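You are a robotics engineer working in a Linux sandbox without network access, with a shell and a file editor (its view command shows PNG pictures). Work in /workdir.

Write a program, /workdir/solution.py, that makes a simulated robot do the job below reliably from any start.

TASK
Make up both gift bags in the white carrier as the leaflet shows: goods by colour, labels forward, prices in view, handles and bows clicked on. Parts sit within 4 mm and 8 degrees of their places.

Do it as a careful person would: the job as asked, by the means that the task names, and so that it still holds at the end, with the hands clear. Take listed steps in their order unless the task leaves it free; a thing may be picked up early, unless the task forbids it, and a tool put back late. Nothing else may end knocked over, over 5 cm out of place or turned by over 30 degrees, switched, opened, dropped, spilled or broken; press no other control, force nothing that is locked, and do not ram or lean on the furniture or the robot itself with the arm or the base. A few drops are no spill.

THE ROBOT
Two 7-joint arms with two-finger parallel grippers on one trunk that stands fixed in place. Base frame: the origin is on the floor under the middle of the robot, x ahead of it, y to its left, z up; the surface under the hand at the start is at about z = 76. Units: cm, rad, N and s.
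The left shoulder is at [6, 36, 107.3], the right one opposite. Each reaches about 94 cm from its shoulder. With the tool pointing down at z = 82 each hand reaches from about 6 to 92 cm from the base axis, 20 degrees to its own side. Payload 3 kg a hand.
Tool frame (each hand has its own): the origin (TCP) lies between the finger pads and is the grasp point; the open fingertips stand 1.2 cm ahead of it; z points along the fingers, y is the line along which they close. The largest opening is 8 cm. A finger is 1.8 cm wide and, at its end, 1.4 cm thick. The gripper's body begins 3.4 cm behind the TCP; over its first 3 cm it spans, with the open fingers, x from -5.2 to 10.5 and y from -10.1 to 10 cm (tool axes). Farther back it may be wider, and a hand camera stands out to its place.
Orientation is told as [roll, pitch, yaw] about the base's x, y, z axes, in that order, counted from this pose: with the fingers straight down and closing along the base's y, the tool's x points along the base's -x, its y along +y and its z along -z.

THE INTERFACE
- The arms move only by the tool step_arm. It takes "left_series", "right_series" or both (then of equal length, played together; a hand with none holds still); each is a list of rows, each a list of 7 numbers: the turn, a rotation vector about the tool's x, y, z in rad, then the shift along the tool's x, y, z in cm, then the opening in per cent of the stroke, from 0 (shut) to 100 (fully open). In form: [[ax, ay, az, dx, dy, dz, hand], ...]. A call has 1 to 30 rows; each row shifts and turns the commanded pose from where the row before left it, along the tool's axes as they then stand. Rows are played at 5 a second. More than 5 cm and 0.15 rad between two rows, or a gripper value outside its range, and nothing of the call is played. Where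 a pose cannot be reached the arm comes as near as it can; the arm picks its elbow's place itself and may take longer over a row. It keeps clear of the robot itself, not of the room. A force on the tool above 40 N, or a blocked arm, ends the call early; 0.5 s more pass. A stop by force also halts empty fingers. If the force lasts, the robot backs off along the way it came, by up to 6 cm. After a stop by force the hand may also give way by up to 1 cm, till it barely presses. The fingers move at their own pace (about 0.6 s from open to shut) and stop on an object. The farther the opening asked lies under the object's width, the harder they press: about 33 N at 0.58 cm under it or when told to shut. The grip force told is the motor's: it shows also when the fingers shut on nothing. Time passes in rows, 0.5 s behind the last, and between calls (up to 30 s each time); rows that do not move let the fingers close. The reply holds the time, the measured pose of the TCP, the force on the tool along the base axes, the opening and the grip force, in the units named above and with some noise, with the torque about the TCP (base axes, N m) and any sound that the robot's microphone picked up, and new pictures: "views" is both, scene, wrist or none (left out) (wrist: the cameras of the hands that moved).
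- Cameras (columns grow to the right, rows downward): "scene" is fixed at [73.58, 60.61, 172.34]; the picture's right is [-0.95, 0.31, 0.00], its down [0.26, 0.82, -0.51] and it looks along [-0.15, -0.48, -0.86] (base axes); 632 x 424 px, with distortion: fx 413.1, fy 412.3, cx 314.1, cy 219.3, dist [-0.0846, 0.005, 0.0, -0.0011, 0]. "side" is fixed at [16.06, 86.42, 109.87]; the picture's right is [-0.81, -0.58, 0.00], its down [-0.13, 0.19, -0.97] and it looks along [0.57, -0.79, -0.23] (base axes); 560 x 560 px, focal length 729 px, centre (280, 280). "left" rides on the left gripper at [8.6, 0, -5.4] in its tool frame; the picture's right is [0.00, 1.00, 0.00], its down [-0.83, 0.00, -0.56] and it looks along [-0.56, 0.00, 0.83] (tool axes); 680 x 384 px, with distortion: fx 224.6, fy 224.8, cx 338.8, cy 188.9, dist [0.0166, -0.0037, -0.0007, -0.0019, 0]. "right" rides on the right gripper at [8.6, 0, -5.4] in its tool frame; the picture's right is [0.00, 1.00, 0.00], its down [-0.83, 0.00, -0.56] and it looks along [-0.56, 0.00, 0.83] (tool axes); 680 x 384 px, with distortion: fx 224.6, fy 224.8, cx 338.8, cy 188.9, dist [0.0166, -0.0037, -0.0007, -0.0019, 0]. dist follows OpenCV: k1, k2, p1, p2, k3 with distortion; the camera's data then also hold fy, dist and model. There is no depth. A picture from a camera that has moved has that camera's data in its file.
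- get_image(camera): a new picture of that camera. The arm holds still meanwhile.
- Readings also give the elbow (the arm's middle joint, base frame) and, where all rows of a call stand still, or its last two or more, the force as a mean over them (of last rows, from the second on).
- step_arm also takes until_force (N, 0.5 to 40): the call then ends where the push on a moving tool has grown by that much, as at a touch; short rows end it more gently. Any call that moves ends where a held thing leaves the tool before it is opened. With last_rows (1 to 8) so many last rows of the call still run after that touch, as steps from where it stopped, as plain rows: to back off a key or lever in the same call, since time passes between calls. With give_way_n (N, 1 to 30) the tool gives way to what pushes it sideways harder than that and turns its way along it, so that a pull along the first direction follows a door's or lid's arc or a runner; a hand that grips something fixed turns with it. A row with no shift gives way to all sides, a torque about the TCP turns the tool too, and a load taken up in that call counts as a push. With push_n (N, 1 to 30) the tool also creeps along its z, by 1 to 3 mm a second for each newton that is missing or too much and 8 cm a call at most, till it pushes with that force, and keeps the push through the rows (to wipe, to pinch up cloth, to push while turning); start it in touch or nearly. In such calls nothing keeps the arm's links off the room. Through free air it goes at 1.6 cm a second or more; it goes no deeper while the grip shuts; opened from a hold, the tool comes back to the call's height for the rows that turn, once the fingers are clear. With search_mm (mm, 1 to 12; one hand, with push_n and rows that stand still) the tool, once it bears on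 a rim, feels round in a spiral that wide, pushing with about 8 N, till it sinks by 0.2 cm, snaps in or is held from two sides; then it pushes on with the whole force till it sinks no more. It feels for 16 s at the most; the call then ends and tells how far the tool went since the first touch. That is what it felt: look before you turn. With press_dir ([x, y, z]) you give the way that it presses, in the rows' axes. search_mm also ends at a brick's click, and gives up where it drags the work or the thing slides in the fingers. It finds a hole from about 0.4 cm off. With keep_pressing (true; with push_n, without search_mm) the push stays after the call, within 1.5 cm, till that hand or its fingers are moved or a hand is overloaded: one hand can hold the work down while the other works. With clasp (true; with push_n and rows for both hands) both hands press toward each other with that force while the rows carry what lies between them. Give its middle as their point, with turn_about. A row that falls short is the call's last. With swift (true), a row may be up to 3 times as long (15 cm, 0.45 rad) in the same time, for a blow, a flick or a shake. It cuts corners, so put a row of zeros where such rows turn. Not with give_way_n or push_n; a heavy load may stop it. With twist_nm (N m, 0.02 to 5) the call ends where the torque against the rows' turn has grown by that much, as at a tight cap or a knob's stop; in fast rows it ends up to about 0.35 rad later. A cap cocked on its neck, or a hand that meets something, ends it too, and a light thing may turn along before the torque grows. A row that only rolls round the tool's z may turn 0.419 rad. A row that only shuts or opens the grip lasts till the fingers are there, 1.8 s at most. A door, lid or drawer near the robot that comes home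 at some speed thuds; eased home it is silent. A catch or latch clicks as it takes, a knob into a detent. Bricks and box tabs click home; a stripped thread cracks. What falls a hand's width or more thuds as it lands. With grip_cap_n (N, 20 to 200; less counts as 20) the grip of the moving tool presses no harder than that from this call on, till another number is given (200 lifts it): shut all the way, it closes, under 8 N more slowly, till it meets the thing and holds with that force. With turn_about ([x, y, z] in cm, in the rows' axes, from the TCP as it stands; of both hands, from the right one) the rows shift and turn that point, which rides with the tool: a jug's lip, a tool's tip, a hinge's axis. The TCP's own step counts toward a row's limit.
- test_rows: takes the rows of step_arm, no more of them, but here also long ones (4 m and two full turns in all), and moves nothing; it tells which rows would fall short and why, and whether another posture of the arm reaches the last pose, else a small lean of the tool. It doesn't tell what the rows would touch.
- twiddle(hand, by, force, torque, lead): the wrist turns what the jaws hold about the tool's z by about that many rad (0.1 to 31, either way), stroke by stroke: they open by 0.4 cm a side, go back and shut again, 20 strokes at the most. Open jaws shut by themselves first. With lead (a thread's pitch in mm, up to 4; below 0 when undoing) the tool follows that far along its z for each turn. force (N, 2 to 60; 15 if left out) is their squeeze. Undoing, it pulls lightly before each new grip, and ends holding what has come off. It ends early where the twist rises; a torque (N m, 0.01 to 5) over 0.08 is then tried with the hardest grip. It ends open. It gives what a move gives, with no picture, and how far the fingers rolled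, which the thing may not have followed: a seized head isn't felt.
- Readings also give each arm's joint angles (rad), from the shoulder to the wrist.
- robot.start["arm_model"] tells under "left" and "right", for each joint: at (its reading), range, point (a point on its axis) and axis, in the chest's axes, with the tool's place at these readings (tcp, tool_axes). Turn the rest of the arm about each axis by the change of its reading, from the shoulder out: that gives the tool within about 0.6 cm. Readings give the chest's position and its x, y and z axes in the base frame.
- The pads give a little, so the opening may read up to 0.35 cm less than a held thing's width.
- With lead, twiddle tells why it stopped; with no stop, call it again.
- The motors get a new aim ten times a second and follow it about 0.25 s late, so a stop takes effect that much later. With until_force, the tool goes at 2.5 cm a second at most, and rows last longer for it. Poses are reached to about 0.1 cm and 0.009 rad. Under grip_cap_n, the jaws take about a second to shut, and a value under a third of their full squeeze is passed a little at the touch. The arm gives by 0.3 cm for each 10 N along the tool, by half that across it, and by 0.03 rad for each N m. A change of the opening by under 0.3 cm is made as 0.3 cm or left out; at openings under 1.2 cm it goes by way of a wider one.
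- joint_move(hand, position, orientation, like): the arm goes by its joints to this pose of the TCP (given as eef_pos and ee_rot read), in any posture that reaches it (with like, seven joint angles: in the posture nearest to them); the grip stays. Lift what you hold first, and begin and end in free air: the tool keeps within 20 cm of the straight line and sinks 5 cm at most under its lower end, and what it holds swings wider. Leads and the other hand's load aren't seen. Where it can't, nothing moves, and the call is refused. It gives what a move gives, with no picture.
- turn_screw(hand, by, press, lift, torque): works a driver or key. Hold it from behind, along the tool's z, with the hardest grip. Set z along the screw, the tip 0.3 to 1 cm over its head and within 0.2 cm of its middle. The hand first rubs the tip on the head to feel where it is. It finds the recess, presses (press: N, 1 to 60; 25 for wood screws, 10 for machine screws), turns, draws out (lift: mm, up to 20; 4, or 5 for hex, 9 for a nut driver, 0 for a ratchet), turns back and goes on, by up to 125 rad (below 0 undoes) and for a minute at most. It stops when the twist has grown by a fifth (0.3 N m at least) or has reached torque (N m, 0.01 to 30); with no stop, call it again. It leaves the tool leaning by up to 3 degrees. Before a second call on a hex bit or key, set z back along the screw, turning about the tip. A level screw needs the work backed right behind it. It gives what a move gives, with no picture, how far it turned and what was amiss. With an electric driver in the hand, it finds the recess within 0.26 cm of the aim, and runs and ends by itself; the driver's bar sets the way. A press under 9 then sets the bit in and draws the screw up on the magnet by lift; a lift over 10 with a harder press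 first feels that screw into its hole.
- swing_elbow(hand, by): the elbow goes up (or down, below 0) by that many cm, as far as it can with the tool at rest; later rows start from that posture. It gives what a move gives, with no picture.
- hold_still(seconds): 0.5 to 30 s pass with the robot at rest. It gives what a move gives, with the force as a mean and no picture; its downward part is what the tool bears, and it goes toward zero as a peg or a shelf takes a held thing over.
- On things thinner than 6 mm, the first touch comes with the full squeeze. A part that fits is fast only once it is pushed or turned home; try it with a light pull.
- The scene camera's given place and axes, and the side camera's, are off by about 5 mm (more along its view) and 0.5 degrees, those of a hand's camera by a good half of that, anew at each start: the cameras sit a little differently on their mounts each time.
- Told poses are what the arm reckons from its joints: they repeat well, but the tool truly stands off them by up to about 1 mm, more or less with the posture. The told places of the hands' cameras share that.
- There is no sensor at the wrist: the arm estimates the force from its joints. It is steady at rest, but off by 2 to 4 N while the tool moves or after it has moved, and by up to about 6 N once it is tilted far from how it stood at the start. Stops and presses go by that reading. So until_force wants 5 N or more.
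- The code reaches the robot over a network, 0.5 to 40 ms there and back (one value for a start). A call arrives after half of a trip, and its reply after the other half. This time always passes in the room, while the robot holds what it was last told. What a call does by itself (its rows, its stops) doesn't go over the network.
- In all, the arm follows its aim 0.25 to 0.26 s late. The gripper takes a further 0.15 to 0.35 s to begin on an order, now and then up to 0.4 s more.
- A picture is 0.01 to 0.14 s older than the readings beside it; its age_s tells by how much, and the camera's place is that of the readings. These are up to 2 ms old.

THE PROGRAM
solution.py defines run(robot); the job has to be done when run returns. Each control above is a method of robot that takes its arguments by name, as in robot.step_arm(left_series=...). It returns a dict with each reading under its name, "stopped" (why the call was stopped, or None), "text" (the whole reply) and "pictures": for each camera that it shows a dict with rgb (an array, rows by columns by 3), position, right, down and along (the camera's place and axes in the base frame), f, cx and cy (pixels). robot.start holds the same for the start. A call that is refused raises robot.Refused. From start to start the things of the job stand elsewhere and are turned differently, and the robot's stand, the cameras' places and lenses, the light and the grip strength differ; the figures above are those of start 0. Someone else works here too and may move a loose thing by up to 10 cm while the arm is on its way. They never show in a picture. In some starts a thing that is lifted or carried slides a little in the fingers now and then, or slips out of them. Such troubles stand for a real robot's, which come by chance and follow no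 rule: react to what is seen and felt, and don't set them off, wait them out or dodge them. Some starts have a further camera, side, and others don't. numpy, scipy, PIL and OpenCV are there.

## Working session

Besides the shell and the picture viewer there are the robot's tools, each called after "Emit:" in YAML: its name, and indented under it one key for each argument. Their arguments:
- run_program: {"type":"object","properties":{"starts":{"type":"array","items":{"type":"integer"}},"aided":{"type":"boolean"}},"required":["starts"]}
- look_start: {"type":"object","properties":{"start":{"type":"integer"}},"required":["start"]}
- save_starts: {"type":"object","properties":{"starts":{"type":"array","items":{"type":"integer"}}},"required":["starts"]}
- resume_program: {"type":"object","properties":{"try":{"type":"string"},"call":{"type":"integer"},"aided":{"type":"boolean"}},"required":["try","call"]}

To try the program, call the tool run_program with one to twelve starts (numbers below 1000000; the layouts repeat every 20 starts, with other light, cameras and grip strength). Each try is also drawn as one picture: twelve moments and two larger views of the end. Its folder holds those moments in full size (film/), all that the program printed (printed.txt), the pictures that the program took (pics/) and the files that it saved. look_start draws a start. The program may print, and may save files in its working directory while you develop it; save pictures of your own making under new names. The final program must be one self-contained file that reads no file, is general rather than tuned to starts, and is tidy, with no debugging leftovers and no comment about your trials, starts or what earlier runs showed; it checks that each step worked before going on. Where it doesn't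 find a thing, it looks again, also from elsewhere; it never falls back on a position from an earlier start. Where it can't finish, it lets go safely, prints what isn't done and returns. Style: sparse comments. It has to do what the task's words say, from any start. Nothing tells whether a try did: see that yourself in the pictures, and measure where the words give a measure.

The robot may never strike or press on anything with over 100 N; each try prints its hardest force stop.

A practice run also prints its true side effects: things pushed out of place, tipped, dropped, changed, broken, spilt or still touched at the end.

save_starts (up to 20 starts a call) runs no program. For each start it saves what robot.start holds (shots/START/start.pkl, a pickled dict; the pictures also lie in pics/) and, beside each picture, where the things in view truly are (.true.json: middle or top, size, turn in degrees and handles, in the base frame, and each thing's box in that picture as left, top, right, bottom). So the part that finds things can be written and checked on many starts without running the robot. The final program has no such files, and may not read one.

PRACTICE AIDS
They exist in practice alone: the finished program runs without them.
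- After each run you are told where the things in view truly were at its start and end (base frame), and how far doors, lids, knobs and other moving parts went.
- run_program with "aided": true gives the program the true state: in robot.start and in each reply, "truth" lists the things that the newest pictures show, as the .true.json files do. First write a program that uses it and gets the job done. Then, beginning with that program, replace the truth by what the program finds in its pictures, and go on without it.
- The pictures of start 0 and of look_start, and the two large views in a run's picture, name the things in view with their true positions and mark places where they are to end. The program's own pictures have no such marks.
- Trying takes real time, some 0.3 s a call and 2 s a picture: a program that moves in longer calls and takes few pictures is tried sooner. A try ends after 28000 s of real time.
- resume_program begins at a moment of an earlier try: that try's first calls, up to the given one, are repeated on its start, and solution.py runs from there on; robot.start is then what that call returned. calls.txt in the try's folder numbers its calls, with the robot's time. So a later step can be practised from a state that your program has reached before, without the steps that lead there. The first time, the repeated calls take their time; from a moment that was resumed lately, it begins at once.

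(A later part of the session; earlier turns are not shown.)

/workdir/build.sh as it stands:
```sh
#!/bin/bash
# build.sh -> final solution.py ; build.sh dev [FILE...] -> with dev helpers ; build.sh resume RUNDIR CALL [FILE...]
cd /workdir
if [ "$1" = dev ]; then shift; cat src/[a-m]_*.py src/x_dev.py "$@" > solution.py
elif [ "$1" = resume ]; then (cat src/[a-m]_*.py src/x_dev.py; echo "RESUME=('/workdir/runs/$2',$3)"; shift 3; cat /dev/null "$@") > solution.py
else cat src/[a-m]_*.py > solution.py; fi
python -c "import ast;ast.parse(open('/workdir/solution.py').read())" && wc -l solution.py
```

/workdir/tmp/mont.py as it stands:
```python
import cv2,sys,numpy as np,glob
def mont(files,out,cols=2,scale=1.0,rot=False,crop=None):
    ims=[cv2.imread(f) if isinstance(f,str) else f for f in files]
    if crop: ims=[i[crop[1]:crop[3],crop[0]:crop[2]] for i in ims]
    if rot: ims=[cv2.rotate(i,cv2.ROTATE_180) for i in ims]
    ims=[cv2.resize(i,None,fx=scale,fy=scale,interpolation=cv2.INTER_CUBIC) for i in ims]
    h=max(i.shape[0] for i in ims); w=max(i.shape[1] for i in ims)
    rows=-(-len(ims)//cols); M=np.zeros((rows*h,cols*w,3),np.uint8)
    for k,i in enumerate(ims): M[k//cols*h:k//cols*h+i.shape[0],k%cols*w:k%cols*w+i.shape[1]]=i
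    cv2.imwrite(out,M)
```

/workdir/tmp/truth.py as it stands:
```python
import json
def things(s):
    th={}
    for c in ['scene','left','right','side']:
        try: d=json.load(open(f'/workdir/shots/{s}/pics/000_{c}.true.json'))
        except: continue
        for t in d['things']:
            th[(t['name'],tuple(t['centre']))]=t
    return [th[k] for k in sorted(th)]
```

```bash
cd /workdir && cat src/d_sight.py src/f_find.py
```

```text
# ---------------------------------------------------------------- pictures

def ramp(x, low, high):
    return np.clip((x - low) / (high - low), 0, 1)


def tint(rgb, colour):
    """How surely white-balanced pixels have this colour, from 0 to 1."""
    r, g, b = np.moveaxis(np.log(np.maximum(rgb, 0) + 0.03), -1, 0)
    if colour == "purple":
        return ramp(b - g, 0.08, 0.3) * ramp(b - r, -0.15, 0.0)
    return ramp(r - b, 0.55, 1.0) * ramp(g - b, 0.05, 0.2) * ramp(r - g, 0.2, 0.35)


def sample(image, pixels):
    flat = pixels.reshape(-1, pixels.shape[-2], 2).astype(np.float32)
    values = cv2.remap(image, flat, None, cv2.INTER_LINEAR, borderMode=cv2.BORDER_REPLICATE)
    return values.reshape(pixels.shape[:-1] + image.shape[2:])


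class Lens:
    """What is learnt about one hand camera: how it truly sits, and what white looks like to it."""

    def __init__(self):
        self.fix, self.white = np.eye(4), np.array([200, 180, 160], np.float32)


class View:
    """An undistorted picture, with the bodies (shape, frame) of the robot that stood in the way."""

    def __init__(self, picture, lens, screens):
        self.K = np.array([[picture["f"], 0, picture["cx"]], [0, picture.get("fy", picture["f"]), picture["cy"]], [0, 0, 1]])
        self.size = np.array(picture["rgb"].shape[1::-1])
        maps = cv2.initUndistortRectifyMap(self.K, np.array(picture.get("dist", np.zeros(5))), None, self.K,
                                           tuple(self.size), cv2.CV_32FC1)
        self.raw = cv2.remap(picture["rgb"], *maps, cv2.INTER_CUBIC, borderMode=cv2.BORDER_REPLICATE)
        U, _, V = np.linalg.svd(np.array([picture["right"], picture["down"], picture["along"]]).T)
        self.told, self.lens, self.screens = frame(picture["position"], U @ V), lens, screens

    @property
    def pose(self):
        return self.told @ self.lens.fix

    @property
    def rgb(self):
        return self.raw / self.lens.white

    @property
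    def pale(self):
        return np.minimum.reduce(cv2.split(self.rgb))

    def project(self, points):
        local = apply(inv(self.pose), points)
        return local[..., :2] / np.maximum(local[..., 2:], 1e-3) * np.diag(self.K)[:2] + self.K[:2, 2]

    def rays(self, pixels):
        return unit(np.concatenate([(pixels - self.K[:2, 2]) / np.diag(self.K)[:2], np.ones_like(pixels[..., :1])], -1))

    def shows(self, points, bodies=(), grow=0.15):
        pixels = self.project(points)
        shown = ((pixels > 4) & (pixels < self.size - (5, 26))).all(1)
        for shape, T in (*self.screens, *bodies):
            if shown.any():
                shown[shown] = ~shape.hides(T, self.pose[:3, 3], points[shown], grow)
        return shown


# ---------------------------------------------------------------- fitting shapes to pictures

def outline(shape, T, eye):
    """The edges of a shape that show from the eye: points, tangents, inward hints, looks, and which bound it."""
    e = shape.edges
    toward = apply(inv(T), eye) - e[:, :3]
    one, other = (toward * e[:, 6:9]).sum(1) > 0, (toward * e[:, 9:12]).sum(1) > 0
    bend = (e[:, 6:9] * e[:, 9:12]).sum(1)
    keep = (one != other) | (one & other & ((bend < 0.5) | (bend > 0.99995)))
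    keep[keep] = ~shape.hides(T, eye, apply(T, e[keep, :3]), -0.03)
    e, R = e[keep], T[:3, :3].T
    return apply(T, e[:, :3]), e[:, 3:6] @ R, -(e[:, 6:9] + e[:, 9:12]) @ R, e[:, 12], (one != other)[keep]


def edge_cues(thing, T, view, bodies, reach):
    """For each edge point in view: the picture's normal there, and where and how strongly edges lie along it."""
    points, tangents, inward, looks, bounding = outline(thing.shape, T, view.pose[:3, 3])
    pixels = view.project(points)
    along = view.project(points + 0.01 * tangents) - pixels
    keep = view.shows(points, bodies) & (np.linalg.norm(along, axis=1) > 1e-4 * view.K[0, 0] / 3)
    if keep.sum() < 3:
        return None
    points, pixels, along, looks, bounding = points[keep], pixels[keep], unit(along[keep]), looks[keep], bounding[keep]
    normals = along[:, ::-1] * (1, -1)
    inward = view.project(points + 0.01 * inward[keep]) - pixels
    normals *= np.where((normals * inward).sum(1, keepdims=True) > 0, -1, 1)
    steps = np.arange(-reach - 3, reach + 4.0)
    grid, rgb = pixels[:, None] + steps[:, None] * normals[:, None], view.rgb
    profile = sum(sample(rgb, grid + k * along[:, None]) for k in (-1.5, 0, 1.5)) / 3
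    slope = np.linalg.norm(profile[:, 3:-1] - profile[:, 1:-3], axis=2)
    before, here, after = slope[:, :-2], slope[:, 1:-1], slope[:, 2:]
    peak = (here > before) & (here >= after)
    offsets = steps[3:-3] + 0.5 * (after - before) / np.maximum(2 * here - before - after, 1e-6) * peak
    contrast = here / (profile[:, 3:-3].mean(2) + 0.25)
    weights = peak * contrast ** 2 / (contrast ** 2 + 0.08 ** 2)
    if thing.colour and (looks == TINT).any():
        own = tint(profile, thing.colour)
        inside, outside = own[:, 1:-5], own[:, 6:]
        gate = np.where(bounding[:, None], inside * (1 - 0.7 * outside), np.minimum(inside, outside) * 0.6)
        weights *= np.where(looks[:, None] == TINT, gate, 0.6)
    return points, pixels, normals, offsets, weights


def adjoint(T, centre):
    """Maps a small motion in the frame T to one in world axes about the centre."""
    R, A = T[:3, :3], np.zeros((6, 6))
    A[:3, :3], A[3:, 3:], A[:3, 3:] = R, R, np.cross(T[:3, 3] - centre, R.T).T
    return A


class Belief:
    """A frame that a thing is tied to, and how far (cm, degrees) it may be off along and about that frame's axes."""

    def __init__(self, thing, anchor, spread, start=None):
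        self.thing, self.anchor, self.spread = thing, anchor, np.array(spread) * ([1] * 3 + [np.pi / 180] * 3)
        self.prior = self.pose = thing.pose if start is None else start
        self.score = self.support = 0.0


def fit(beliefs, views, others=(), reach=12, play=0.04):
    """Moves the beliefs, and each camera a little, till the things' edges and prints meet those in the views."""
    centre, n = beliefs[0].thing.middle, len(beliefs)
    about = lambda x: shift(*centre) @ twist(x) @ shift(*-centre)
    drift = np.zeros((len(views), 6))
    for blur in [b for b in (reach / 2.5, reach / 6) if b > 1.5] + [1.2]:
        cues = []
        for i, belief in enumerate(beliefs):
            bodies = [(t.shape, t.pose) for t in others] + [(b.thing.shape, b.pose) for b in beliefs if b is not belief]
            for j, view in enumerate(views):
                T = about(-drift[j]) @ belief.pose
                for cue in (edge_cues(belief.thing, T, view, bodies, int(2.5 * blur + 1)),
                            *(p.cues(T, view, bodies, 2.5 * blur + 1) for p in belief.thing.prints)):
                    if cue is not None:
                        cues.append((i, j, apply(inv(T), cue[0]), *cue[1:]))
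        for sigma in blur * np.array([1, 1, 0.85, 0.7, 0.6, 0.5]):
            H, g, tally = np.zeros((6 * (n + len(views)),) * 2), np.zeros(6 * (n + len(views))), np.zeros((n, 2))
            for i, j, local, pixels, normals, offsets, weights in cues:
                view, points = views[j], apply(about(-drift[j]) @ beliefs[i].pose, local)
                now, C = view.project(points), view.pose
                miss = offsets - ((now - pixels) * normals).sum(1, keepdims=True)
                odds = weights * np.exp(-0.5 * (miss / sigma) ** 2)
                total = odds.sum(1)
                trust, miss = total / (total + 0.1), (odds * miss).sum(1) / (total + 1e-9)
                pull = np.c_[normals * view.K[0, 0], -(normals * (now - view.K[:2, 2])).sum(1)] @ C[:3, :3].T
                pull /= ((points - C[:3, 3]) @ C[:3, 2])[:, None]
                J = np.c_[pull, np.cross(points - centre, pull)]
                w = trust * min(1, 120 / len(points)) / (0.7 + 0.3 * sigma) ** 2
                rows = np.r_[6 * i:6 * i + 6, 6 * (n + j):6 * (n + j) + 6]
                J = np.c_[J, -J]
                H[np.ix_(rows, rows)] += J.T @ (J * w[:, None])
                g[rows] += J.T @ (w * miss)
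                tally[i] += np.minimum(total / 0.25, 1).sum(), len(points)
            ties = [(b.anchor, b.spread, shift(*-centre) @ b.pose @ inv(b.prior) @ shift(*centre)) for b in beliefs]
            ties += [(v.pose, np.array([play] * 3 + [0.001] * 3), twist(x)) for v, x in zip(views, drift)]
            for k, (anchor, spread, gone) in enumerate(ties):
                W = np.linalg.inv(adjoint(anchor, centre)) / spread[:, None]
                H[6 * k:6 * k + 6, 6 * k:6 * k + 6] += W.T @ W
                g[6 * k:6 * k + 6] -= W.T @ W @ np.r_[gone[:3, 3], rotvec(gone)]
            step = np.linalg.solve(H, g).reshape(-1, 6)
            drift += step[n:]
            for belief, x, (met, seen) in zip(beliefs, step, tally):
                belief.pose, belief.score, belief.support = about(x) @ belief.pose, met / max(seen, 10), met
    return drift


# ---------------------------------------------------------------- finding things anywhere on the table

AREA = np.array([(46, -64, TABLE + 0.2), (100, 64, TABLE + 21)])
VOXEL = 0.4
UPRIGHT, TUMBLED = (1, 1, 0.4, 0.3, 0.3, 10), (1, 1, 0.6, 10, 10, 10)


def on_plane(view, image, origin, across, down, size):
    """The picture laid out on a grid of points, with zero for those that the camera can't see."""
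    H = view.K @ inv(view.pose)[:3] @ np.array([(*across, 0), (*down, 0), (*origin, 1)]).T
    laid = cv2.warpPerspective(image, H, size, flags=cv2.INTER_LINEAR | cv2.WARP_INVERSE_MAP)
    if H[2, 2] + min(0, H[2, 0] * size[0]) + min(0, H[2, 1] * size[1]) < 0:
        laid[H[2, 0] * np.arange(size[0]) + H[2, 1] * np.arange(size[1])[:, None] + H[2, 2] < 0] = 0
    return laid


def best_views(thing, pose, views, count=8):
    """The views that show most of a thing."""
    points = apply(pose, thing.shape.corners[::max(1, len(thing.shape.corners) // 12)])
    worth = np.array([v.shows(points).mean() / apart(v.pose, frame(points.mean(0)))[0] for v in views])
    return [views[i] for i in np.argsort(-worth)[:count] if worth[i] > 0]


def refined(thing, pose, views, others, spread, reach=10):
    """The belief that a guessed pose leads to."""
    trial = Thing(thing.kind, thing.colour, pose)
    belief = Belief(trial, frame(trial.middle), spread)
    near = [t for t in others if np.linalg.norm(t.middle - trial.middle) < t.shape.radius + 22]
    views = best_views(thing, pose, views)
    if views:
        fit([belief], views, near, reach)
    return belief


def find_printed(thing, views, others):
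    """The most likely belief about an upright thing whose flat print faces the robot."""
    level, yaws, step = {"leaflet": (TABLE, range(-18, 19, 6), 1.5), "carrier": (TABLE, range(-19, 20, 2), 0.5),
                         "flag": (TABLE + 0.8, range(-24, 25, 12), 0.5)}[thing.kind]
    own = thing.prints[0]
    small = cv2.resize(own.image, None, fx=0.5, fy=0.5, interpolation=cv2.INTER_AREA)
    m, span = own.MARGIN, int(62 / own.step / 2)
    corner = own.points[m:m + 2, m:m + 2].mean((0, 1))
    across, down = 2 * (own.points[m, m + 1] - own.points[m, m]), 2 * (own.points[m + 1, m] - own.points[m, m])
    size = small.shape[1] + 2 * span, small.shape[0] + 2
    frames = [upright(x, 0, level, yaw - 90) for yaw in yaws for x in np.arange(50, 98, step)]
    scores = np.zeros((len(frames), 2 * span + 1))
    for view in views:
        image = cv2.GaussianBlur(view.pale, (0, 0), 1)
        for score, T in zip(scores, frames):
            if apply(inv(T), view.pose[:3, 3])[1] < corner[1] - 4:
                laid = on_plane(view, image, apply(T, corner - span * across - down), T[:3, :3] @ across, T[:3, :3] @ down, size)
                score += np.maximum(cv2.matchTemplate(laid, small, cv2.TM_CCOEFF_NORMED).max(0), 0) ** 4
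    best = zip(*np.unravel_index(np.argsort(-scores, None)[:2000], scores.shape))
    poses = [frames[i] @ frame((j - span) * across) for i, j in best]
    poses = [T for T in poses if all(apart(T, t.pose)[0] > 2.5 for t in others if t.kind == thing.kind)]
    spread = (1, 1, 0.1, 0.3, 3 if thing.kind == "flag" else 0.3, 6)
    beliefs = [refined(thing, T, views, others, spread) for T in distinct(poses, (0, 0, 0), 3, 2.5)]
    for belief in beliefs:
        belief.score = sum(own.likeness(belief.pose, v) for v in views) / np.linalg.norm(stripes(own.image, 11))
    return max(beliefs, key=lambda b: b.score, default=None)


def covered(view, bodies):
    mask = np.zeros(view.size[::-1], np.uint8)
    mask[-26:] = 1
    for shape, T in bodies:
        for solid in shape.solids:
            corners = apply(T, solid.corners)
            if solid.look != CLEAR and apply(inv(view.pose), corners)[:, 2].min() > 0.5:
                cv2.fillConvexPoly(mask, cv2.convexHull(view.project(corners).round().astype(np.int32)), 1)
    return cv2.dilate(mask, np.ones((5, 5)))


def occupancy(colour, views, others):
    """For each voxel over the table that no other thing fills, the share of the views in which it has this colour."""
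    nx, ny, nz = ((AREA[1] - AREA[0]) / VOXEL).astype(int)
    sums = np.zeros((nz, nx, ny, 2), np.float32)
    for view in views:
        rgb = view.rgb
        own, rival = (cv2.dilate(tint(rgb, c), np.ones((2, 2))) for c in sorted(COLOURS, key=colour.__ne__))
        free = 1 - covered(view, [*view.screens, *((t.shape, t.pose) for t in others if t.colour)])
        image = np.dstack([own * free, (1 - 0.7 * rival) * free]).astype(np.float32)
        for k in range(nz):
            sums[k] += on_plane(view, image, AREA[0] + k * VOXEL * EZ, VOXEL * EY, VOXEL * EX, (ny, nx))
    volume = np.moveaxis(sums[..., 0] / (sums[..., 1] + 0.6), 0, -1)
    cells = np.argwhere(volume > 0.15)
    for other in others:
        local = apply(inv(other.pose), AREA[0] + VOXEL * cells)
        near = np.nonzero(((local > other.shape.low - 0.4) & (local < other.shape.high + 0.4)).all(1))[0]
        volume[tuple(cells[near[other.shape.gap(local[near]) < (0.3 if other.colour else 0)]].T)] = 0
    return volume


@lru_cache(None)
def rests(kind):
    """The ways a part can stand, and those it can lie: its frames on a support."""
    lying = {"tote": [], "bow": [turn(EY, roll) @ turn(EX, tilt) @ turn(EZ, face) for roll in (-20, 0, 20)
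                                 for tilt in (60, 82, 104) for face in (0, 180)]}.get(kind, [turn(EX, 90)])
    yaws = range(0, 360, {"tote": 6, "handle": 6}.get(kind, 15))
    return [[turn(EZ, yaw) @ shift(0, 0, -apply(tilt, SHAPES[kind].corners)[:, 2].min()) @ tilt for tilt in tilts for yaw in yaws]
            for tilts in ([np.eye(4)], lying) if tilts]


@lru_cache(None)
def probes(kind):
    """Points that must have the part's colour, the first being its anchor, and points round it that should not."""
    shape, random = SHAPES[kind], np.random.default_rng(0)
    tinted = Shape([s for s in shape.solids if s.look == TINT])
    anchor, lowest = {"handle": ((0, 0, 16.1), 4), "tote": ((0, -5.2, 9.1), 8),
                      "gel": ((0, 0, 15.4), 10.5)}.get(kind, ((0, 0, 4.5), -1))
    points = random.uniform((*shape.low[:2] - 2, lowest), shape.high + 2, (30000, 3))
    gap = tinted.gap(points)
    return np.vstack([anchor, points[(gap > -0.4) & (gap < -0.05)][:120]]), points[(gap > 0.4) & (gap < 1)][:120]


def guesses(kind, frames, volume):
    """Poses and their scores, by how well the part fills a patch of its colour and no more."""
    core, shell = probes(kind)
    pad, poses, scores = 55, [], []
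    wide = np.ascontiguousarray(np.pad(volume ** 2, pad))
    strides, wide = np.array(wide.strides) // wide.itemsize, wide.ravel()
    spots = [np.argwhere(layer > 0.45) for layer in np.moveaxis(volume, 2, 0)]
    for T in frames:
        anchor = apply(T, core[0])
        inner, outer = (np.round((apply(T, p) - anchor) / VOXEL).astype(int) @ strides for p in (core, shell))
        heights = anchor[2] + np.array([0, 0.4, 0.8] + [-0.4, 1.3] * (kind == "bow")) - (AREA[0, 2] - TABLE)
        cells = np.vstack([np.c_[spots[k], np.full(len(spots[k]), k)] for k in np.unique(np.round(heights / VOXEL).astype(int))])
        at = (cells + pad) @ strides
        for count, kept in ((16, 300), (None, 12)):
            score = wide[at[:, None] + inner[:count]].mean(1) - 0.5 * wide[at[:, None] + outer[:count]].mean(1)
            order = np.argsort(-score)[:kept]
            cells, at, score = cells[order], at[order], score[order]
        poses += [moved(T, AREA[0] + VOXEL * cell - anchor) for cell in cells]
        scores += list(score)
    return [poses[i] for i in np.argsort(scores)[::-1]]


def distinct(poses, middle, count, far, wide=180):
    """The first poses that differ from each other by a distance or an angle."""
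    poses, kept = np.array(poses).reshape(-1, 4, 4), []
    while len(poses) and len(kept) < count:
        kept.append(poses[0])
        away = np.linalg.norm((poses - poses[0]) @ np.r_[middle, 1], axis=1)
        poses = poses[(away > far) | (np.einsum("nij,ij->n", poses[:, :3, :3], poses[0, :3, :3]) < 1 + 2 * np.cos(np.radians(wide)))]
    return kept


def find_tinted(thing, views, others):
    """The most likely belief about a coloured part, wherever it stands or lies."""
    volume, middle = occupancy(thing.colour, views, others), thing.shape.middle
    families = [guesses(thing.kind, frames, volume) for frames in rests(thing.kind)]
    refine = lambda poses: [refined(thing, T, views, others, spread_for(thing, T)) for T in poses]
    firsts = (8, 1.5, 15) if thing.kind == "tote" else (3, 2.5)
    best = max(refine([T for poses in families for T in distinct(poses, middle, *firsts)]),
               key=lambda b: b.score + 0.2 * (standing(b.pose) and thing.kind != "bow"), default=None)
    if best and thing.kind == "bow":
        near = [[T for T in poses if np.linalg.norm(apply(T - best.pose, middle)) < 2] for poses in families]
        best = max([best] + refine(distinct(near[0], middle, 2, 9, 25) + distinct(near[1], middle, 12, 9, 25)), key=lambda b: b.score)
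    for angle in {"bow": (180, 180), "tote": (180,), "gel": (90, 45, -45)}.get(thing.kind, ()) if best else ():
        best = max([best] + refine([best.pose @ turn(EZ, angle)]), key=lambda b: b.score)
    return best


def standing(pose):
    return pose[2, 2] > 0.98


def spread_for(thing, pose):
    return UPRIGHT if standing(pose) and thing.kind != "bow" else TUMBLED


def greenness(rgb):
    r, g, b = np.moveaxis(np.log(np.maximum(rgb, 0) + 0.03), -1, 0)
    return ramp(g - r, 0.03, 0.15) * ramp(g - b, 0.1, 0.3)


def face_evidence(thing, pose, views, bodies):
    """How well the views bear out which way a part faces."""
    if thing.kind == "pouf":
        leaf = apply(pose, LEAF)
        return sum(greenness(sample(v.rgb, v.project(leaf)[None])[0]) @ v.shows(leaf, bodies) for v in views) / 2
    return sum(p.likeness(pose, v, bodies) for v in views for p in thing.prints)


def orient(thing, views, others):
    """Turns a bottle or pouf about its own axis to where its label or leaf shows, if it does."""
    views, bodies = best_views(thing, thing.pose, views, 6), [(t.shape, t.pose) for t in others if t.colour]
    if thing.kind == "pouf":
        turns = [turn(EZ, a) @ shift(0, 0, 4.5) @ turn(EY, b) @ shift(0, 0, -4.5) for a in (0, 180)
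                 for b in ((0,) if standing(thing.pose) else (0, 180))]
    else:
        turns = [turn(EZ, a) for a in range(0, 360, 6)]
    evidence = np.array([face_evidence(thing, thing.pose @ T, views, bodies) for T in turns])
    thing.faced = evidence.max() > 2
    if thing.faced:
        thing.put(thing.pose @ turns[evidence.argmax()])


SURE = {"leaflet": 0.8, "carrier": 0.6, "flag": 0.4, "tote": 0.35, "gel": 0.27, "mist": 0.3, "pouf": 0.62, "handle": 0.4, "bow": 0.42}


def find(thing, views, others):
    """Searches the whole table for a thing; tells whether it was found."""
    belief = (find_tinted if thing.colour else find_printed)(thing, views, others)
    if belief is None or belief.score < SURE[thing.kind]:
        return False
    thing.put(belief.pose)
    if thing.kind in ("gel", "mist", "pouf"):
        orient(thing, views, others)
        thing.put(refined(thing, thing.pose, views, others, spread_for(thing, thing.pose), 6).pose)
    if standing(thing.pose) and thing.pose[0, 1] * {"handle": 1, "mist": -(not thing.faced)}.get(thing.kind, 0) < 0:
        thing.put(thing.pose @ turn(EZ, 180))
    return True


def find_stand(kind, held, slots, views, others):
    """The board that things stand in, from where they are and where its slots lie."""
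    stand = Thing(kind)
    poses = [upright(*t.pose[:2, 3], TABLE, heading(t.pose[:3, 0])) @ inv(slot) for t in held for slot in slots]
    best = max((refined(stand, T, views, others, (1, 1, 0.1, 0.3, 0.3, 4), 12) for T in poses), key=lambda b: b.score, default=None)
    stand.pose = best.pose if best and best.score > 0.5 else None
    return stand


def colours_shown(leaflet, views):
    """The colours of the left and the right bag in the leaflet's first panel."""
    patch = [[(u + du, 0, 20 + dv) for du in (-1, 0, 1) for dv in (-1, 0, 1)] for u in (-16.5, -10.7)]
    points = apply(leaflet.pose @ turn(EX, -14), patch).reshape(-1, 3)
    lead = 0
    for view in views:
        rgb = sample(view.rgb, view.project(points)[None])[0]
        lead += ((tint(rgb, COLOURS[0]) - tint(rgb, COLOURS[1])) * view.shows(points)) @ np.repeat((1, -1), 9)
    return COLOURS if lead >= 0 else COLOURS[::-1]
```

```bash
cd /workdir && cat src/x_dev.py tmp/tr.py tmp/lib.py; ./build.sh dev
```

```text
# ================================================================ development only
import pickle, time, sys, traceback, os, re
np.set_printoptions(precision=2, suppress=True, linewidth=220)
NAMES = {'gift tote': 'tote', 'rose pouf': 'pouf', 'shower gel': 'gel', 'body mist': 'mist', 'tote handle': 'handle', 'clip bow': 'bow', 'price flag': 'flag', 'bag carrier': 'carrier'}
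def p6(T): return np.r_[T[:3, 3], Rotation.from_matrix(T[:3, :3]).as_euler('xyz', degrees=True)]
def s6(T): x = p6(T); return '[%.2f %.2f %.2f|%.1f %.1f %.1f]' % tuple(x)
def from_truth(ts):
    out = []
    for t in ts:
        k = [v for n, v in NAMES.items() if n in t['name']]
        if not k: continue
        k = k[0]; c = {'purple': 'purple', 'violet': 'purple', 'orange': 'orange', 'citrus': 'orange'}.get(t['name'].split()[0])
        out.append(Thing(k, c, upright(*t['centre'], t['yaw']) @ turn(EX, t['tilt'] if k != 'flag' else -t['tilt']) @ shift(0, 0, -t['size'][2] / 2))); out[-1].t = t
    return out
LOG, TAG, TRACE, CALLS, TRUTH, T0 = [], [''], [], [0], [None], time.time()
def note(*a): TRACE.append(' '.join(str(x) for x in a))
class Proxy:
    def __init__(s, r): s.r = r; s.start = r.start; s.Refused = r.Refused
    def __getattr__(s, n):
        def call(**k):
            CALLS[0] += 1; rep = getattr(s.r, n)(**k)
            if n == 'get_image': TRUTH[0] = rep.get('truth'); return rep
            h = 'left' if 'left_series' in k or k.get('hand') == 'left' else 'right'
            extra = [l for l in rep['text'].split('\n') if not re.match(r'(time|left_|right_|chest|truth|(left|right) joints allow)', l) and l.strip()]
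            opts = {a: (np.round(b, 2).tolist() if a == 'press_dir' else b) for a, b in k.items() if 'series' not in a and a not in ('position', 'orientation', 'like')}
            note('  #%d %.1f %s %s' % (CALLS[0], rep['time'], h[0], n if n != 'step_arm' else len(k[h + '_series'])), opts or '', np.round(rep[h + '_eef_pos'], 2), 'F', np.round(rep[h + '_ft_force'], 1), 'w', rep[h + '_grip_width'], ' / '.join(extra)[:260])
            return rep
        return call
def versus(t):
    c = [u for u in from_truth(TRUTH[0] or []) if u.name == t.name]
    if not c or t.pose is None: return ''
    mid = apply(t.pose, (0, 0, c[0].t['size'][2] / 2)); u = min(c, key=lambda u: np.linalg.norm(u.t['centre'] - mid))
    return 'err %s yaw %.1f tilt %.1f/%s' % (mid - u.t['centre'], (heading(t.pose[:3, 0]) - u.t['yaw'] + 180) % 360 - 180, np.degrees(np.arccos(min(1, t.pose[2, 2]))), u.t['tilt'])
def _shoot(self, arm):
    r = self.robot.get_image(camera=arm.name); pic = r['pictures'][arm.name]
    v = View(pic, arm.lens, arm.bodies()[:1] + arm.other.bodies()); v.id = len(LOG)
    LOG.append(dict(tag=TAG[0], hand=arm.name, pic={k: x for k, x in pic.items() if k != 'rgb'}, png=cv2.imencode('.jpg', pic['rgb'], [1, 97, cv2.IMWRITE_JPEG_SAMPLING_FACTOR, cv2.IMWRITE_JPEG_SAMPLING_FACTOR_444])[1], lens=arm.lens, truth=r.get('truth'), time=self.reply['time'],
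                    poses={a.name: a.pose for a in self.arms}, widths={a.name: a.width for a in self.arms}, joints={a.name: a.joints for a in self.arms}, things=[(t.kind, t.colour, t.pose) for t in self.known()]))
    note('  #%d view %d %s' % (CALLS[0], v.id, arm.name[0])); return v
Rig.shoot = _shoot
_fit = fit
SCORES = {}
def fit(beliefs, views, *a):
    r = _fit(beliefs, views, *a)
    for b in beliefs: SCORES.setdefault(b.thing, []).append(b)
    return r
_measure, _find = measure, find
def measure(things, views, others, spreads=None):
    SCORES.clear(); old = [t.pose for t in things]; r = _measure(things, views, others, spreads)
    for t, T in zip(things, old):
        m = frame(t.shape.middle); S = SCORES[t]
        note('    fit', [getattr(v, 'id', -1) for v in views], t.name, 's' + '/'.join('%.2f' % b.score for b in S[:2] + S[2:][-2:]), 'n%d' % S[-1].support, 'd', s6(inv(T @ m) @ t.pose @ m), versus(t), 'LOST' * (t in r))
    return r
def find(thing, views, others):
    SCORES.clear(); r = _find(thing, views, others)
    note('    find', thing.name, r, 's%.2f' % max([b.score for S in SCORES.values() for b in S] + [0]), s6(thing.pose) if r else '', 'unfaced' * (not thing.faced), versus(thing) if len(LOG) > 16 else '')
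    return r
def wrap(name):
    f = getattr(Job, name)
    def g(self, *a, **k):
        part = [x for x in a if isinstance(x, Thing)][:1]; old = TAG[0]
        TAG[0] = (part[0].name + ' ' if part else '') + name
        st = [x for x in a if isinstance(x, Step)]
        note(TAG[0].upper() if name == 'install' else ' ' + TAG[0], *(['%s %s c%.1f w%.1f' % (st[0].arm.name, st[0].action, st[0].cost, st[0].grasp.width), s6(st[0].grasp.frame)] if st else []))
        if name in ('install', 'inspect'): checkpoint(self.rig, part[0].name)
        try: r = f(self, *a, **k)
        except Trouble as e: note('   !!', name, type(e).__name__, e); raise
        finally: TAG[0] = old
        if name == 'install': note(' = %s' % part[0].name, s6(inv(a[1].pose @ a[2]) @ part[0].pose) if part[0].pose is not None and a[1].pose is not None else None, 'real %.0fs' % (time.time() - T0))
        return r
    setattr(Job, name, g)
for _n in [n for n in vars(Job) if n in ('install', 'fetch', 'rest', 'hand_over', 'seat', 'seek', 'inspect', 'turn_to_view', 'verify', 'put_down', 'stand_up', 'rake')]: wrap(_n)
STATES = {}
def checkpoint(rig, name):
    idx = {id(t): i for i, t in enumerate(rig.things)}
    STATES[CALLS[0]] = dict(name=name, things=[(t.kind, t.colour, t.pose, t.faced, idx.get(id(t.host))) for t in rig.things], arms=[(a.aim, a.opening, a.lens.fix, a.lens.white) for a in rig.arms])
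    note('checkpoint', CALLS[0])
def restore(rig, run, call):
    S = pickle.load(open(run + '/states.pkl', 'rb'))[call]; CALLS[0] = call
    rig.things = [Thing(*t[:3]) for t in S['things']]
    for t, s in zip(rig.things, S['things']):
        t.faced = s[3]; t.lodge(None if s[4] is None else rig.things[s[4]])
    for a, s in zip(rig.arms, S['arms']): a.aim, a.opening, a.lens.fix, a.lens.white = s
    for s in pickle.load(open(run + '/log.pkl', 'rb'))[:16]:
        h = s['hand']; o = 'left' if h == 'right' else 'right'; s['lens'] = rig.arms[h == 'right'].lens; LOG.append(s)
        rig.overview.append(View(dict(s['pic'], rgb=cv2.imdecode(s['png'], 1)), s['lens'], [(fingers(8), s['poses'][h]), (PALM, s['poses'][o])]))
    rig.fences = [clutter(t) for t in rig.known() if t.kind == 'leaflet']
def dump():
    pickle.dump([dict(s, lens=(s['lens'].fix, s['lens'].white)) for s in LOG], open('log.pkl', 'wb'))
    pickle.dump(STATES, open('states.pkl', 'wb')); open('trace.txt', 'w').write('\n'.join(TRACE) + '\n')
_run, RESUME = run, None
def run(robot):
    global take_stock
    try:
        if RESUME: take_stock = lambda rig: restore(rig, *RESUME)
        _run(Proxy(robot))
    except BaseException:
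        note(traceback.format_exc()); print(''.join(traceback.format_exc().splitlines(True)[-3:]))
    dump(); print('real %.0fs calls %d' % (time.time() - T0, CALLS[0]))
import sys,re,glob
# tr.py RUN START [from-regex [to-regex]] [-v]
a=[x for x in sys.argv[1:] if x[:1]!='-']; v='-v' in sys.argv; q='-q' in sys.argv
L=open('/workdir/runs/%03d_start%s/trace.txt'%(int(a[0]),a[1])).read().split('\n')
i=next((k for k,l in enumerate(L) if re.search(a[2] if len(a)>2 else 'INSTALL',l)),0)
j=next((k for k,l in enumerate(L) if k>i and len(a)>3 and re.search(a[3],l)),len(L))
for l in L[i:j]:
    l=re.sub(r"(left|right) joints allow a turn about the tool's z of: \[[^\]]*\]( / )?",'',l)
    l=re.sub(r"stopped in row (\d+) \(\w+ hand\): the force on the tool changed by as much as was asked",r'TOUCH r\1',l).replace("'until_force': ",'uf').replace('tilt ','t')
    l=l.replace("; the commanded pose now lies on the row's line, as far along as the tool got",'')
    l=re.sub(r'(?<=\S) +',' ',l).replace('[ ','[')
    if not v and l.startswith('  #') and ('view' in l or 1) and not re.search(r'TOUCH|stop|click|thud|sound|push_n|short|left the|\] w [\d.]+ \S',l): continue
    if q and (l.startswith('    fit') or l.startswith('checkpoint')): continue
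    print(l[:330])
import pickle,sys,time,glob,os
sys.path.insert(0,'/workdir/tmp')
from mont import mont
for _f in sorted(glob.glob('/workdir/src/[a-m]_*.py')): exec(compile(open(_f).read(),_f,'exec'))
np.set_printoptions(precision=2,suppress=True,linewidth=170)
def bright(a,g=0.7): return np.clip((a/255.)**g*255,0,255).astype(np.uint8)
def oldviews(S):
    out=[]
    for s in S:
        L=Lens(); sc=[(fingers(round(s['w'],1)),s['T'])]
        if 'poses' in s:
            o='left' if s['hand']=='right' else 'right'; sc+=[(fingers(round(s['widths'][o],1)),s['poses'][o]),(PALM,s['poses'][o])]
        v=View(s['pic'],L,sc); L.fix=inv(v.told)@s['C']; L.white=np.float32({'left':(195,162,140),'right':(190,176,160)}[s['hand']]); v.tag=s['tag']; out.append(v)
    return out
def overlay(v,items,z=2,others=(),crop=True,size=None,text=''):
    im=cv2.resize(bright(v.raw[...,::-1]),None,fx=z,fy=z,interpolation=cv2.INTER_CUBIC); U=[]
    for k,(sh,T) in enumerate(items):
        P=outline(sh,T,v.pose[:3,3])[0]
        if len(P): P=P[v.shows(P,[b for j,b in enumerate(items) if j!=k]+list(others))]
        for u in (v.project(P)+.5)*z-.5: cv2.circle(im,(int(round(u[0]*8)),int(round(u[1]*8))),6,[(0,255,0),(255,255,0),(0,0,255)][min(k,1)],-1,cv2.LINE_AA,3)
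        if k==0: U=v.project(apply(T,sh.corners))*z
    if crop:
        lo,hi=np.clip(U.min(0),0,v.size*z),np.clip(U.max(0),0,v.size*z); c=(lo+hi)/2; r=int(max((hi-lo).max()/2*1.15,40))
        im=cv2.getRectSubPix(im,(2*r,2*r),(float(c[0]),float(c[1])))
        im=cv2.resize(im,(size or 480,)*2,interpolation=cv2.INTER_AREA if 2*r>(size or 480) else cv2.INTER_CUBIC)
    if v.pose[2,1]>-0.05: im=cv2.rotate(im,cv2.ROTATE_180)
    if text: cv2.putText(im,text,(5,16),0,0.5,(0,0,0),3); cv2.putText(im,text,(5,16),0,0.5,(0,255,255),1)
    return im
def rect(v,T,plane,lim,ppc=40,grid=1,label=''):
    ax,val=plane; u=np.arange(lim[0],lim[1],1/ppc); w=np.arange(lim[3],lim[2],-1/ppc); U,V=np.meshgrid(u,w)
    P=np.stack({'z':[U,V,0*U+val],'y':[U,0*U+val,V],'x':[0*U+val,U,V]}[ax],-1)
    px=v.project(apply(T,P)).astype(np.float32)
    o=bright(cv2.remap(v.raw,px[...,0],px[...,1],cv2.INTER_CUBIC))[...,::-1].copy()
    for a in np.arange(np.ceil(lim[0]),lim[1],grid):
        for b in np.arange(np.ceil(lim[2]),lim[3],grid):
            cv2.drawMarker(o,(int(round((a-lim[0])*ppc)),int(round((lim[3]-b)*ppc))),(0,255,0) if a and b else (255,255,0),cv2.MARKER_CROSS,5,1)
        cv2.putText(o,'%g'%a,(int((a-lim[0])*ppc)-5,12),0,0.4,(255,0,0),1)
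    for b in np.arange(np.ceil(lim[2]),lim[3],grid): cv2.putText(o,'%g'%b,(0,int((lim[3]-b)*ppc)+4),0,0.4,(255,0,0),1)
    cv2.putText(o,label+' %s=%g'%plane,(25,30),0,0.55,(0,0,0),2)
    return o
def p6(T): return np.r_[T[:3,3],Rotation.from_matrix(T[:3,:3]).as_euler('xyz',degrees=True)]
from truth import things as _things
NAMES={'gift tote':'tote','rose pouf':'pouf','shower gel':'gel','body mist':'mist','tote handle':'handle','clip bow':'bow','price flag':'flag','bag carrier':'carrier','bag leaflet':'leaflet'}
def from_truth(ts):
    out=[]
    for t in ts:
        k=[v for n,v in NAMES.items() if n in t['name']]
        if not k: continue
        k=k[0]; c={'purple':'purple','violet':'purple','orange':'orange','citrus':'orange'}.get(t['name'].split()[0])
        if k=='leaflet': continue
        T=upright(*t['centre'],t['yaw'])@turn(EX,t['tilt'] if k!='flag' else -t['tilt'])@shift(0,0,-t['size'][2]/2)
        out.append(Thing(k,c,T))
    return out
OFFS={0:(0,0),1:(0,0),2:(5,5),3:(5,5),4:(0,0),5:(-5,-5),6:(0,10),7:(5,0),8:(5,5),9:(0,0),10:(5,0),11:(0,5),12:(5,5),13:(0,5),14:(5,-10),15:(-5,5),16:(5,-10),17:(0,-5),18:(0,-10),19:(-5,10)}
def load(run):
    run=glob.glob('/workdir/runs/%03d_*'%run)[0] if isinstance(run,int) else run
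    V=[]; lenses={}
    for k,s in enumerate(pickle.load(open(run+'/log.pkl','rb'))):
        h=s['hand']; o='left' if h=='right' else 'right'
        if h not in lenses: lenses[h]=Lens(); lenses[h].fix,lenses[h].white=s['lens']
        sc=[(fingers(round(s['widths'][h],1)),s['poses'][h]),(fingers(round(s['widths'][o],1)),s['poses'][o]),(PALM,s['poses'][o])]
        v=View(dict(s['pic'],rgb=cv2.imdecode(s['png'],1)),lenses[h],sc); v.tag,v.id,v.hand,v.log=s['tag'],k,h,s; del s['png']
        v.things=[Thing(*t) for t in s['things'] if t[0] in SHAPES]; V.append(v)
    return V
def upr(v,txt=True):
    a=bright(v.raw[...,::-1]).copy()
    if v.pose[2,1]>-0.05: a=cv2.rotate(a,cv2.ROTATE_180)
    if txt: cv2.putText(a,f"{v.id} {v.hand[0]} {v.tag}",(10,20),0,0.7,(0,255,0),2)
    return a
def get(v,name): return [t for t in v.things if t.name==name][0]
def truths(V):
    seen={}
    for v in V:
        for t in v.log['truth'] or []: seen[t['name'],tuple(t['centre'])]=t
    return list(seen.values())
def rig_at(V,k):
    """a Rig (no robot) as it stood at view k"""
    s=V[k].log; rig=Rig.__new__(Rig); rig.robot=None; rig.overview=V[:16]; rig.things=V[k].things
    rig.left,rig.right=rig.arms=[Arm(h) for h in HANDS]; rig.left.other,rig.right.other=rig.right,rig.left
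    for a in rig.arms:
        a.aim=a.pose=s['poses'][a.name]; a.joints=s['joints'][a.name]; a.width=a.opening=s['widths'][a.name]; a.lens=[v for v in V if v.hand==a.name][0].lens
    rig.fences=[clutter(t) for t in rig.things if t.kind=='leaflet']
    return rig
def hold(rig,arm,part): arm.load,part.holder=part,arm; part.put(part.pose)
def sheet(ims,cols,f='/workdir/tmp/o.png'):
    h=max(i.shape[0] for i in ims); w=max(i.shape[1] for i in ims); rows=-(-len(ims)//cols); S=np.zeros((rows*h,cols*w,3),np.uint8)
    for k,i in enumerate(ims): S[k//cols*h:k//cols*h+i.shape[0],k%cols*w:k%cols*w+i.shape[1]]=i
    cv2.imwrite(f,S)
2026 solution.py
```

Emit:
run_program:
  starts: [40,43,48,52]
  aided: true

```text
start 40: the program ran to its end; ended at 983 s after 444 calls; force stops 0; side effects: violet bow is still touched; picture: runs/017_start40/film.png
truly, at the start (base frame, cm): white bag carrier middle [72.5, -0.7, 77.2], turned -87.0 degrees; purple gift tote middle [77.4, 37.7, 81.5], turned -90.0 degrees; violet shower gel middle [61.8, -42.9, 85.3], turned -90.0 degrees; violet body mist middle [86.1, -17.3, 85.7], turned 94.0 degrees; purple rose pouf middle [61.1, 22.7, 81.4], turned -90.0 degrees; price flag middle [75.7, 22.0, 81.5], turned -90.0 degrees; orange gift tote middle [62.9, 43.7, 81.5], turned -76.0 degrees; citrus shower gel middle [74.1, -43.1, 85.3], turned -137.0 degrees; citrus body mist middle [59.8, -33.9, 86.5], turned -38.0 degrees; orange rose pouf middle [68.7, 22.7, 81.4], turned -90.0 degrees; price flag middle [81.2, 22.0, 81.5], turned -90.0 degrees; purple tote handle middle [79.8, -33.5, 85.0], turned -90.0 degrees; purple clip bow middle [56.9, -16.1, 77.3], turned -105.0 degrees; orange tote handle middle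 [85.3, -33.5, 85.0], turned -90.0 degrees; orange clip bow middle [70.0, -25.3, 80.9], turned -90.0 degrees; bottle board middle [72.8, -33.5, 78.4], turned -90.0 degrees
truly, at the end (base frame, cm): white bag carrier middle [72.5, -0.7, 77.2], turned -87.0 degrees; purple gift tote middle [72.0, 8.2, 81.7], turned -87.0 degrees; violet shower gel middle [74.6, 11.1, 85.9], turned -83.0 degrees; violet body mist middle [74.9, 4.6, 87.1], turned -89.0 degrees; purple rose pouf middle [69.4, 10.2, 86.1], turned -88.0 degrees; price flag middle [69.1, -14.0, 86.2], turned -87.0 degrees; orange gift tote middle [73.1, -9.3, 81.7], turned -87.0 degrees; citrus shower gel middle [75.6, -6.4, 85.9], turned -86.0 degrees; citrus body mist middle [75.8, -12.8, 87.1], turned -87.0 degrees; orange rose pouf middle [70.5, -7.3, 86.1], turned -86.0 degrees; price flag middle [67.7, 3.6, 86.2], turned -87.0 degrees; purple tote handle middle [72.0, 8.2, 91.8], turned -87.0 degrees; purple clip bow middle [38.8, 43.8, 110.1], turned -8.0 degrees; orange tote handle middle [73.1, -9.3, 91.8], turned -87.0 degrees; orange clip bow middle [70.0, -25.3, 80.9], turned -90.0 degrees; water glass middle [60.0, -63.3, 81.3], turned -90.0 degrees
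the purple bow is not where it was
the purple bow did not go in
the purple bow did not go in
real 1244s calls 444

start 43: the program ran to its end; ended at 1303 s after 458 calls; force stops 0; side effects: citrus gel is still touched; picture: runs/017_start43/film.png
truly, at the start (base frame, cm): white bag carrier middle [78.1, 4.1, 77.2], turned -93.0 degrees; purple gift tote middle [82.4, 42.7, 81.5], turned -90.0 degrees; violet shower gel middle [69.1, -36.7, 85.3], turned 2.0 degrees; violet body mist middle [80.1, -28.8, 86.5], turned 5.0 degrees; purple rose pouf middle [63.6, 21.0, 80.6], turned 152.0 degrees; price flag middle [80.7, 27.0, 81.5], turned -90.0 degrees; orange gift tote middle [68.6, 42.7, 81.5], turned -90.0 degrees; citrus shower gel middle [76.2, -38.0, 85.3], turned -87.0 degrees; citrus body mist middle [67.7, -29.9, 86.5], turned -87.0 degrees; orange rose pouf middle [73.7, 27.7, 81.4], turned -90.0 degrees; price flag middle [86.2, 27.0, 81.5], turned -90.0 degrees; purple tote handle middle [85.6, -28.2, 85.0], turned -87.0 degrees; purple clip bow middle [63.7, -21.6, 78.3], turned -107.0 degrees; orange tote handle middle [91.1, -27.9, 85.0], turned -87.0 degrees; orange clip bow middle [74.0, -20.8, 80.3], turned 86.0 degrees; bottle board middle [78.6, -28.5, 78.4], turned -87.0 degrees
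truly, at the end (base frame, cm): white bag carrier middle [78.1, 4.1, 77.2], turned -93.0 degrees; purple gift tote middle [78.7, 12.8, 81.7], turned -93.0 degrees; violet shower gel middle [81.5, 15.4, 85.9], turned -90.0 degrees; violet body mist middle [80.1, -28.8, 86.5], turned 5.0 degrees; purple rose pouf middle [76.4, 14.9, 86.1], turned -95.0 degrees; price flag middle [72.9, -8.7, 86.2], turned -94.0 degrees; orange gift tote middle [77.7, -4.7, 81.7], turned -94.0 degrees; citrus shower gel middle [41.5, -44.1, 104.9], turned -106.0 degrees; citrus body mist middle [67.7, -29.9, 86.5], turned -87.0 degrees; orange rose pouf middle [75.3, -2.7, 86.1], turned -92.0 degrees; price flag middle [73.9, 8.6, 86.2], turned -93.0 degrees; purple tote handle middle [85.6, -28.2, 85.0], turned -87.0 degrees; purple clip bow middle [63.7, -21.6, 78.3], turned -107.0 degrees; orange tote handle middle [91.1, -27.9, 85.0], turned -87.0 degrees; orange clip bow middle [74.0, -20.8, 80.3], turned 86.0 degrees; water glass middle [65.0, -58.3, 81.3], turned -90.0 degrees
real 1604s calls 458

start 48: the program ran to its end; ended at 235 s after 111 calls; force stops 0; side effects: none; picture: runs/017_start48/film.png
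truly, at the start (base frame, cm): white bag carrier middle [79.0, 4.0, 77.2], turned -90.0 degrees; purple gift tote middle [82.4, 42.7, 81.5], turned -90.0 degrees; violet shower gel middle [66.8, -37.9, 85.3], turned -90.0 degrees; violet body mist middle [77.1, -29.3, 86.5], turned 154.0 degrees; purple rose pouf middle [66.1, 27.7, 81.4], turned -90.0 degrees; price flag middle [80.7, 27.0, 81.5], turned -90.0 degrees; orange gift tote middle [68.6, 42.7, 81.5], turned -90.0 degrees; citrus shower gel middle [75.0, -37.9, 85.3], turned -90.0 degrees; citrus body mist middle [66.8, -29.4, 86.5], turned -90.0 degrees; orange rose pouf middle [73.7, 27.7, 81.4], turned -90.0 degrees; price flag middle [86.2, 27.0, 81.5], turned -90.0 degrees; purple tote handle middle [84.8, -28.5, 85.0], turned -90.0 degrees; purple clip bow middle [63.9, -16.6, 78.1], turned 44.0 degrees; orange tote handle middle [90.3, -28.5, 85.0], turned -90.0 degrees; orange clip bow middle [77.1, -17.3, 78.8], turned 120.0 degrees; water glass middle [65.0, -58.3, 81.3], turned -90.0 degrees
truly, at the end (base frame, cm): white bag carrier middle [79.0, 4.0, 77.2], turned -90.0 degrees; purple gift tote middle [79.1, 12.7, 81.7], turned -90.0 degrees; violet shower gel middle [66.8, -37.9, 85.3], turned -90.0 degrees; violet body mist middle [77.1, -29.3, 86.5], turned 154.0 degrees; purple rose pouf middle [66.1, 27.7, 81.4], turned -90.0 degrees; price flag middle [74.4, -9.2, 86.2], turned -90.0 degrees; orange gift tote middle [79.1, -4.8, 81.7], turned -90.0 degrees; citrus shower gel middle [75.0, -37.9, 85.3], turned -90.0 degrees; citrus body mist middle [66.8, -29.4, 86.5], turned -90.0 degrees; orange rose pouf middle [73.7, 27.7, 81.4], turned -90.0 degrees; price flag middle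 [86.2, 27.0, 81.5], turned -90.0 degrees; purple tote handle middle [84.8, -28.5, 85.0], turned -90.0 degrees; purple clip bow middle [63.9, -16.6, 78.1], turned 44.0 degrees; orange tote handle middle [90.3, -28.5, 85.0], turned -90.0 degrees; orange clip bow middle [77.1, -17.3, 78.8], turned 120.0 degrees; water glass middle [65.0, -58.3, 81.3], turned -90.0 degrees
no way was found to handle the orange pouf
real 357s calls 111

start 52: the program ran to its end; ended at 393 s after 187 calls; force stops 0; side effects: none; picture: runs/017_start52/film.png
truly, at the start (base frame, cm): white bag carrier middle [77.4, 4.4, 77.2], turned -90.0 degrees; purple gift tote middle [82.4, 42.7, 81.5], turned -90.0 degrees; violet shower gel middle [66.8, -37.6, 85.3], turned -94.0 degrees; violet body mist middle [81.1, -29.7, 86.5], turned -91.0 degrees; purple rose pouf middle [66.1, 27.7, 81.4], turned -90.0 degrees; price flag middle [80.7, 27.0, 81.5], turned -90.0 degrees; orange gift tote middle [68.6, 42.7, 81.5], turned -90.0 degrees; citrus shower gel middle [75.0, -38.1, 85.3], turned -94.0 degrees; citrus body mist middle [69.3, -30.5, 86.5], turned -3.0 degrees; orange rose pouf middle [73.7, 27.7, 81.4], turned -90.0 degrees; price flag middle [86.2, 27.0, 81.5], turned -90.0 degrees; purple tote handle middle [85.4, -29.3, 85.0], turned -94.0 degrees; purple clip bow middle [67.9, -20.0, 80.9], turned -94.0 degrees; orange tote handle middle [90.9, -29.7, 85.0], turned -94.0 degrees; orange clip bow middle [78.0, -23.4, 78.8], turned 48.0 degrees; bag board middle [75.5, 36.5, 77.5], turned -90.0 degrees
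truly, at the end (base frame, cm): white bag carrier middle [77.4, 4.4, 77.2], turned -90.0 degrees; purple gift tote middle [77.5, 13.0, 81.7], turned -90.0 degrees; violet shower gel middle [66.8, -37.6, 85.3], turned -94.0 degrees; violet body mist middle [81.1, -29.7, 86.5], turned -91.0 degrees; purple rose pouf middle [74.9, 15.0, 86.1], turned -92.0 degrees; price flag middle [73.2, -8.9, 86.2], turned -90.0 degrees; orange gift tote middle [77.5, -4.5, 81.7], turned -90.0 degrees; citrus shower gel middle [75.0, -38.1, 85.3], turned -94.0 degrees; citrus body mist middle [69.3, -30.5, 86.5], turned -3.0 degrees; orange rose pouf middle [75.0, -2.5, 86.1], turned -92.0 degrees; price flag middle [72.9, 8.6, 86.2], turned -90.0 degrees; purple tote handle middle [85.4, -29.3, 85.0], turned -94.0 degrees; purple clip bow middle [67.9, -20.0, 80.9], turned -94.0 degrees; orange tote handle middle [90.9, -29.7, 85.0], turned -94.0 degrees; orange clip bow middle [78.0, -23.4, 78.8], turned 48.0 degrees; bag board middle [75.5, 36.5, 77.5], turned -90.0 degrees
Refused: row 30 steps farther than a row can; nothing moved

real 537s calls 187
```

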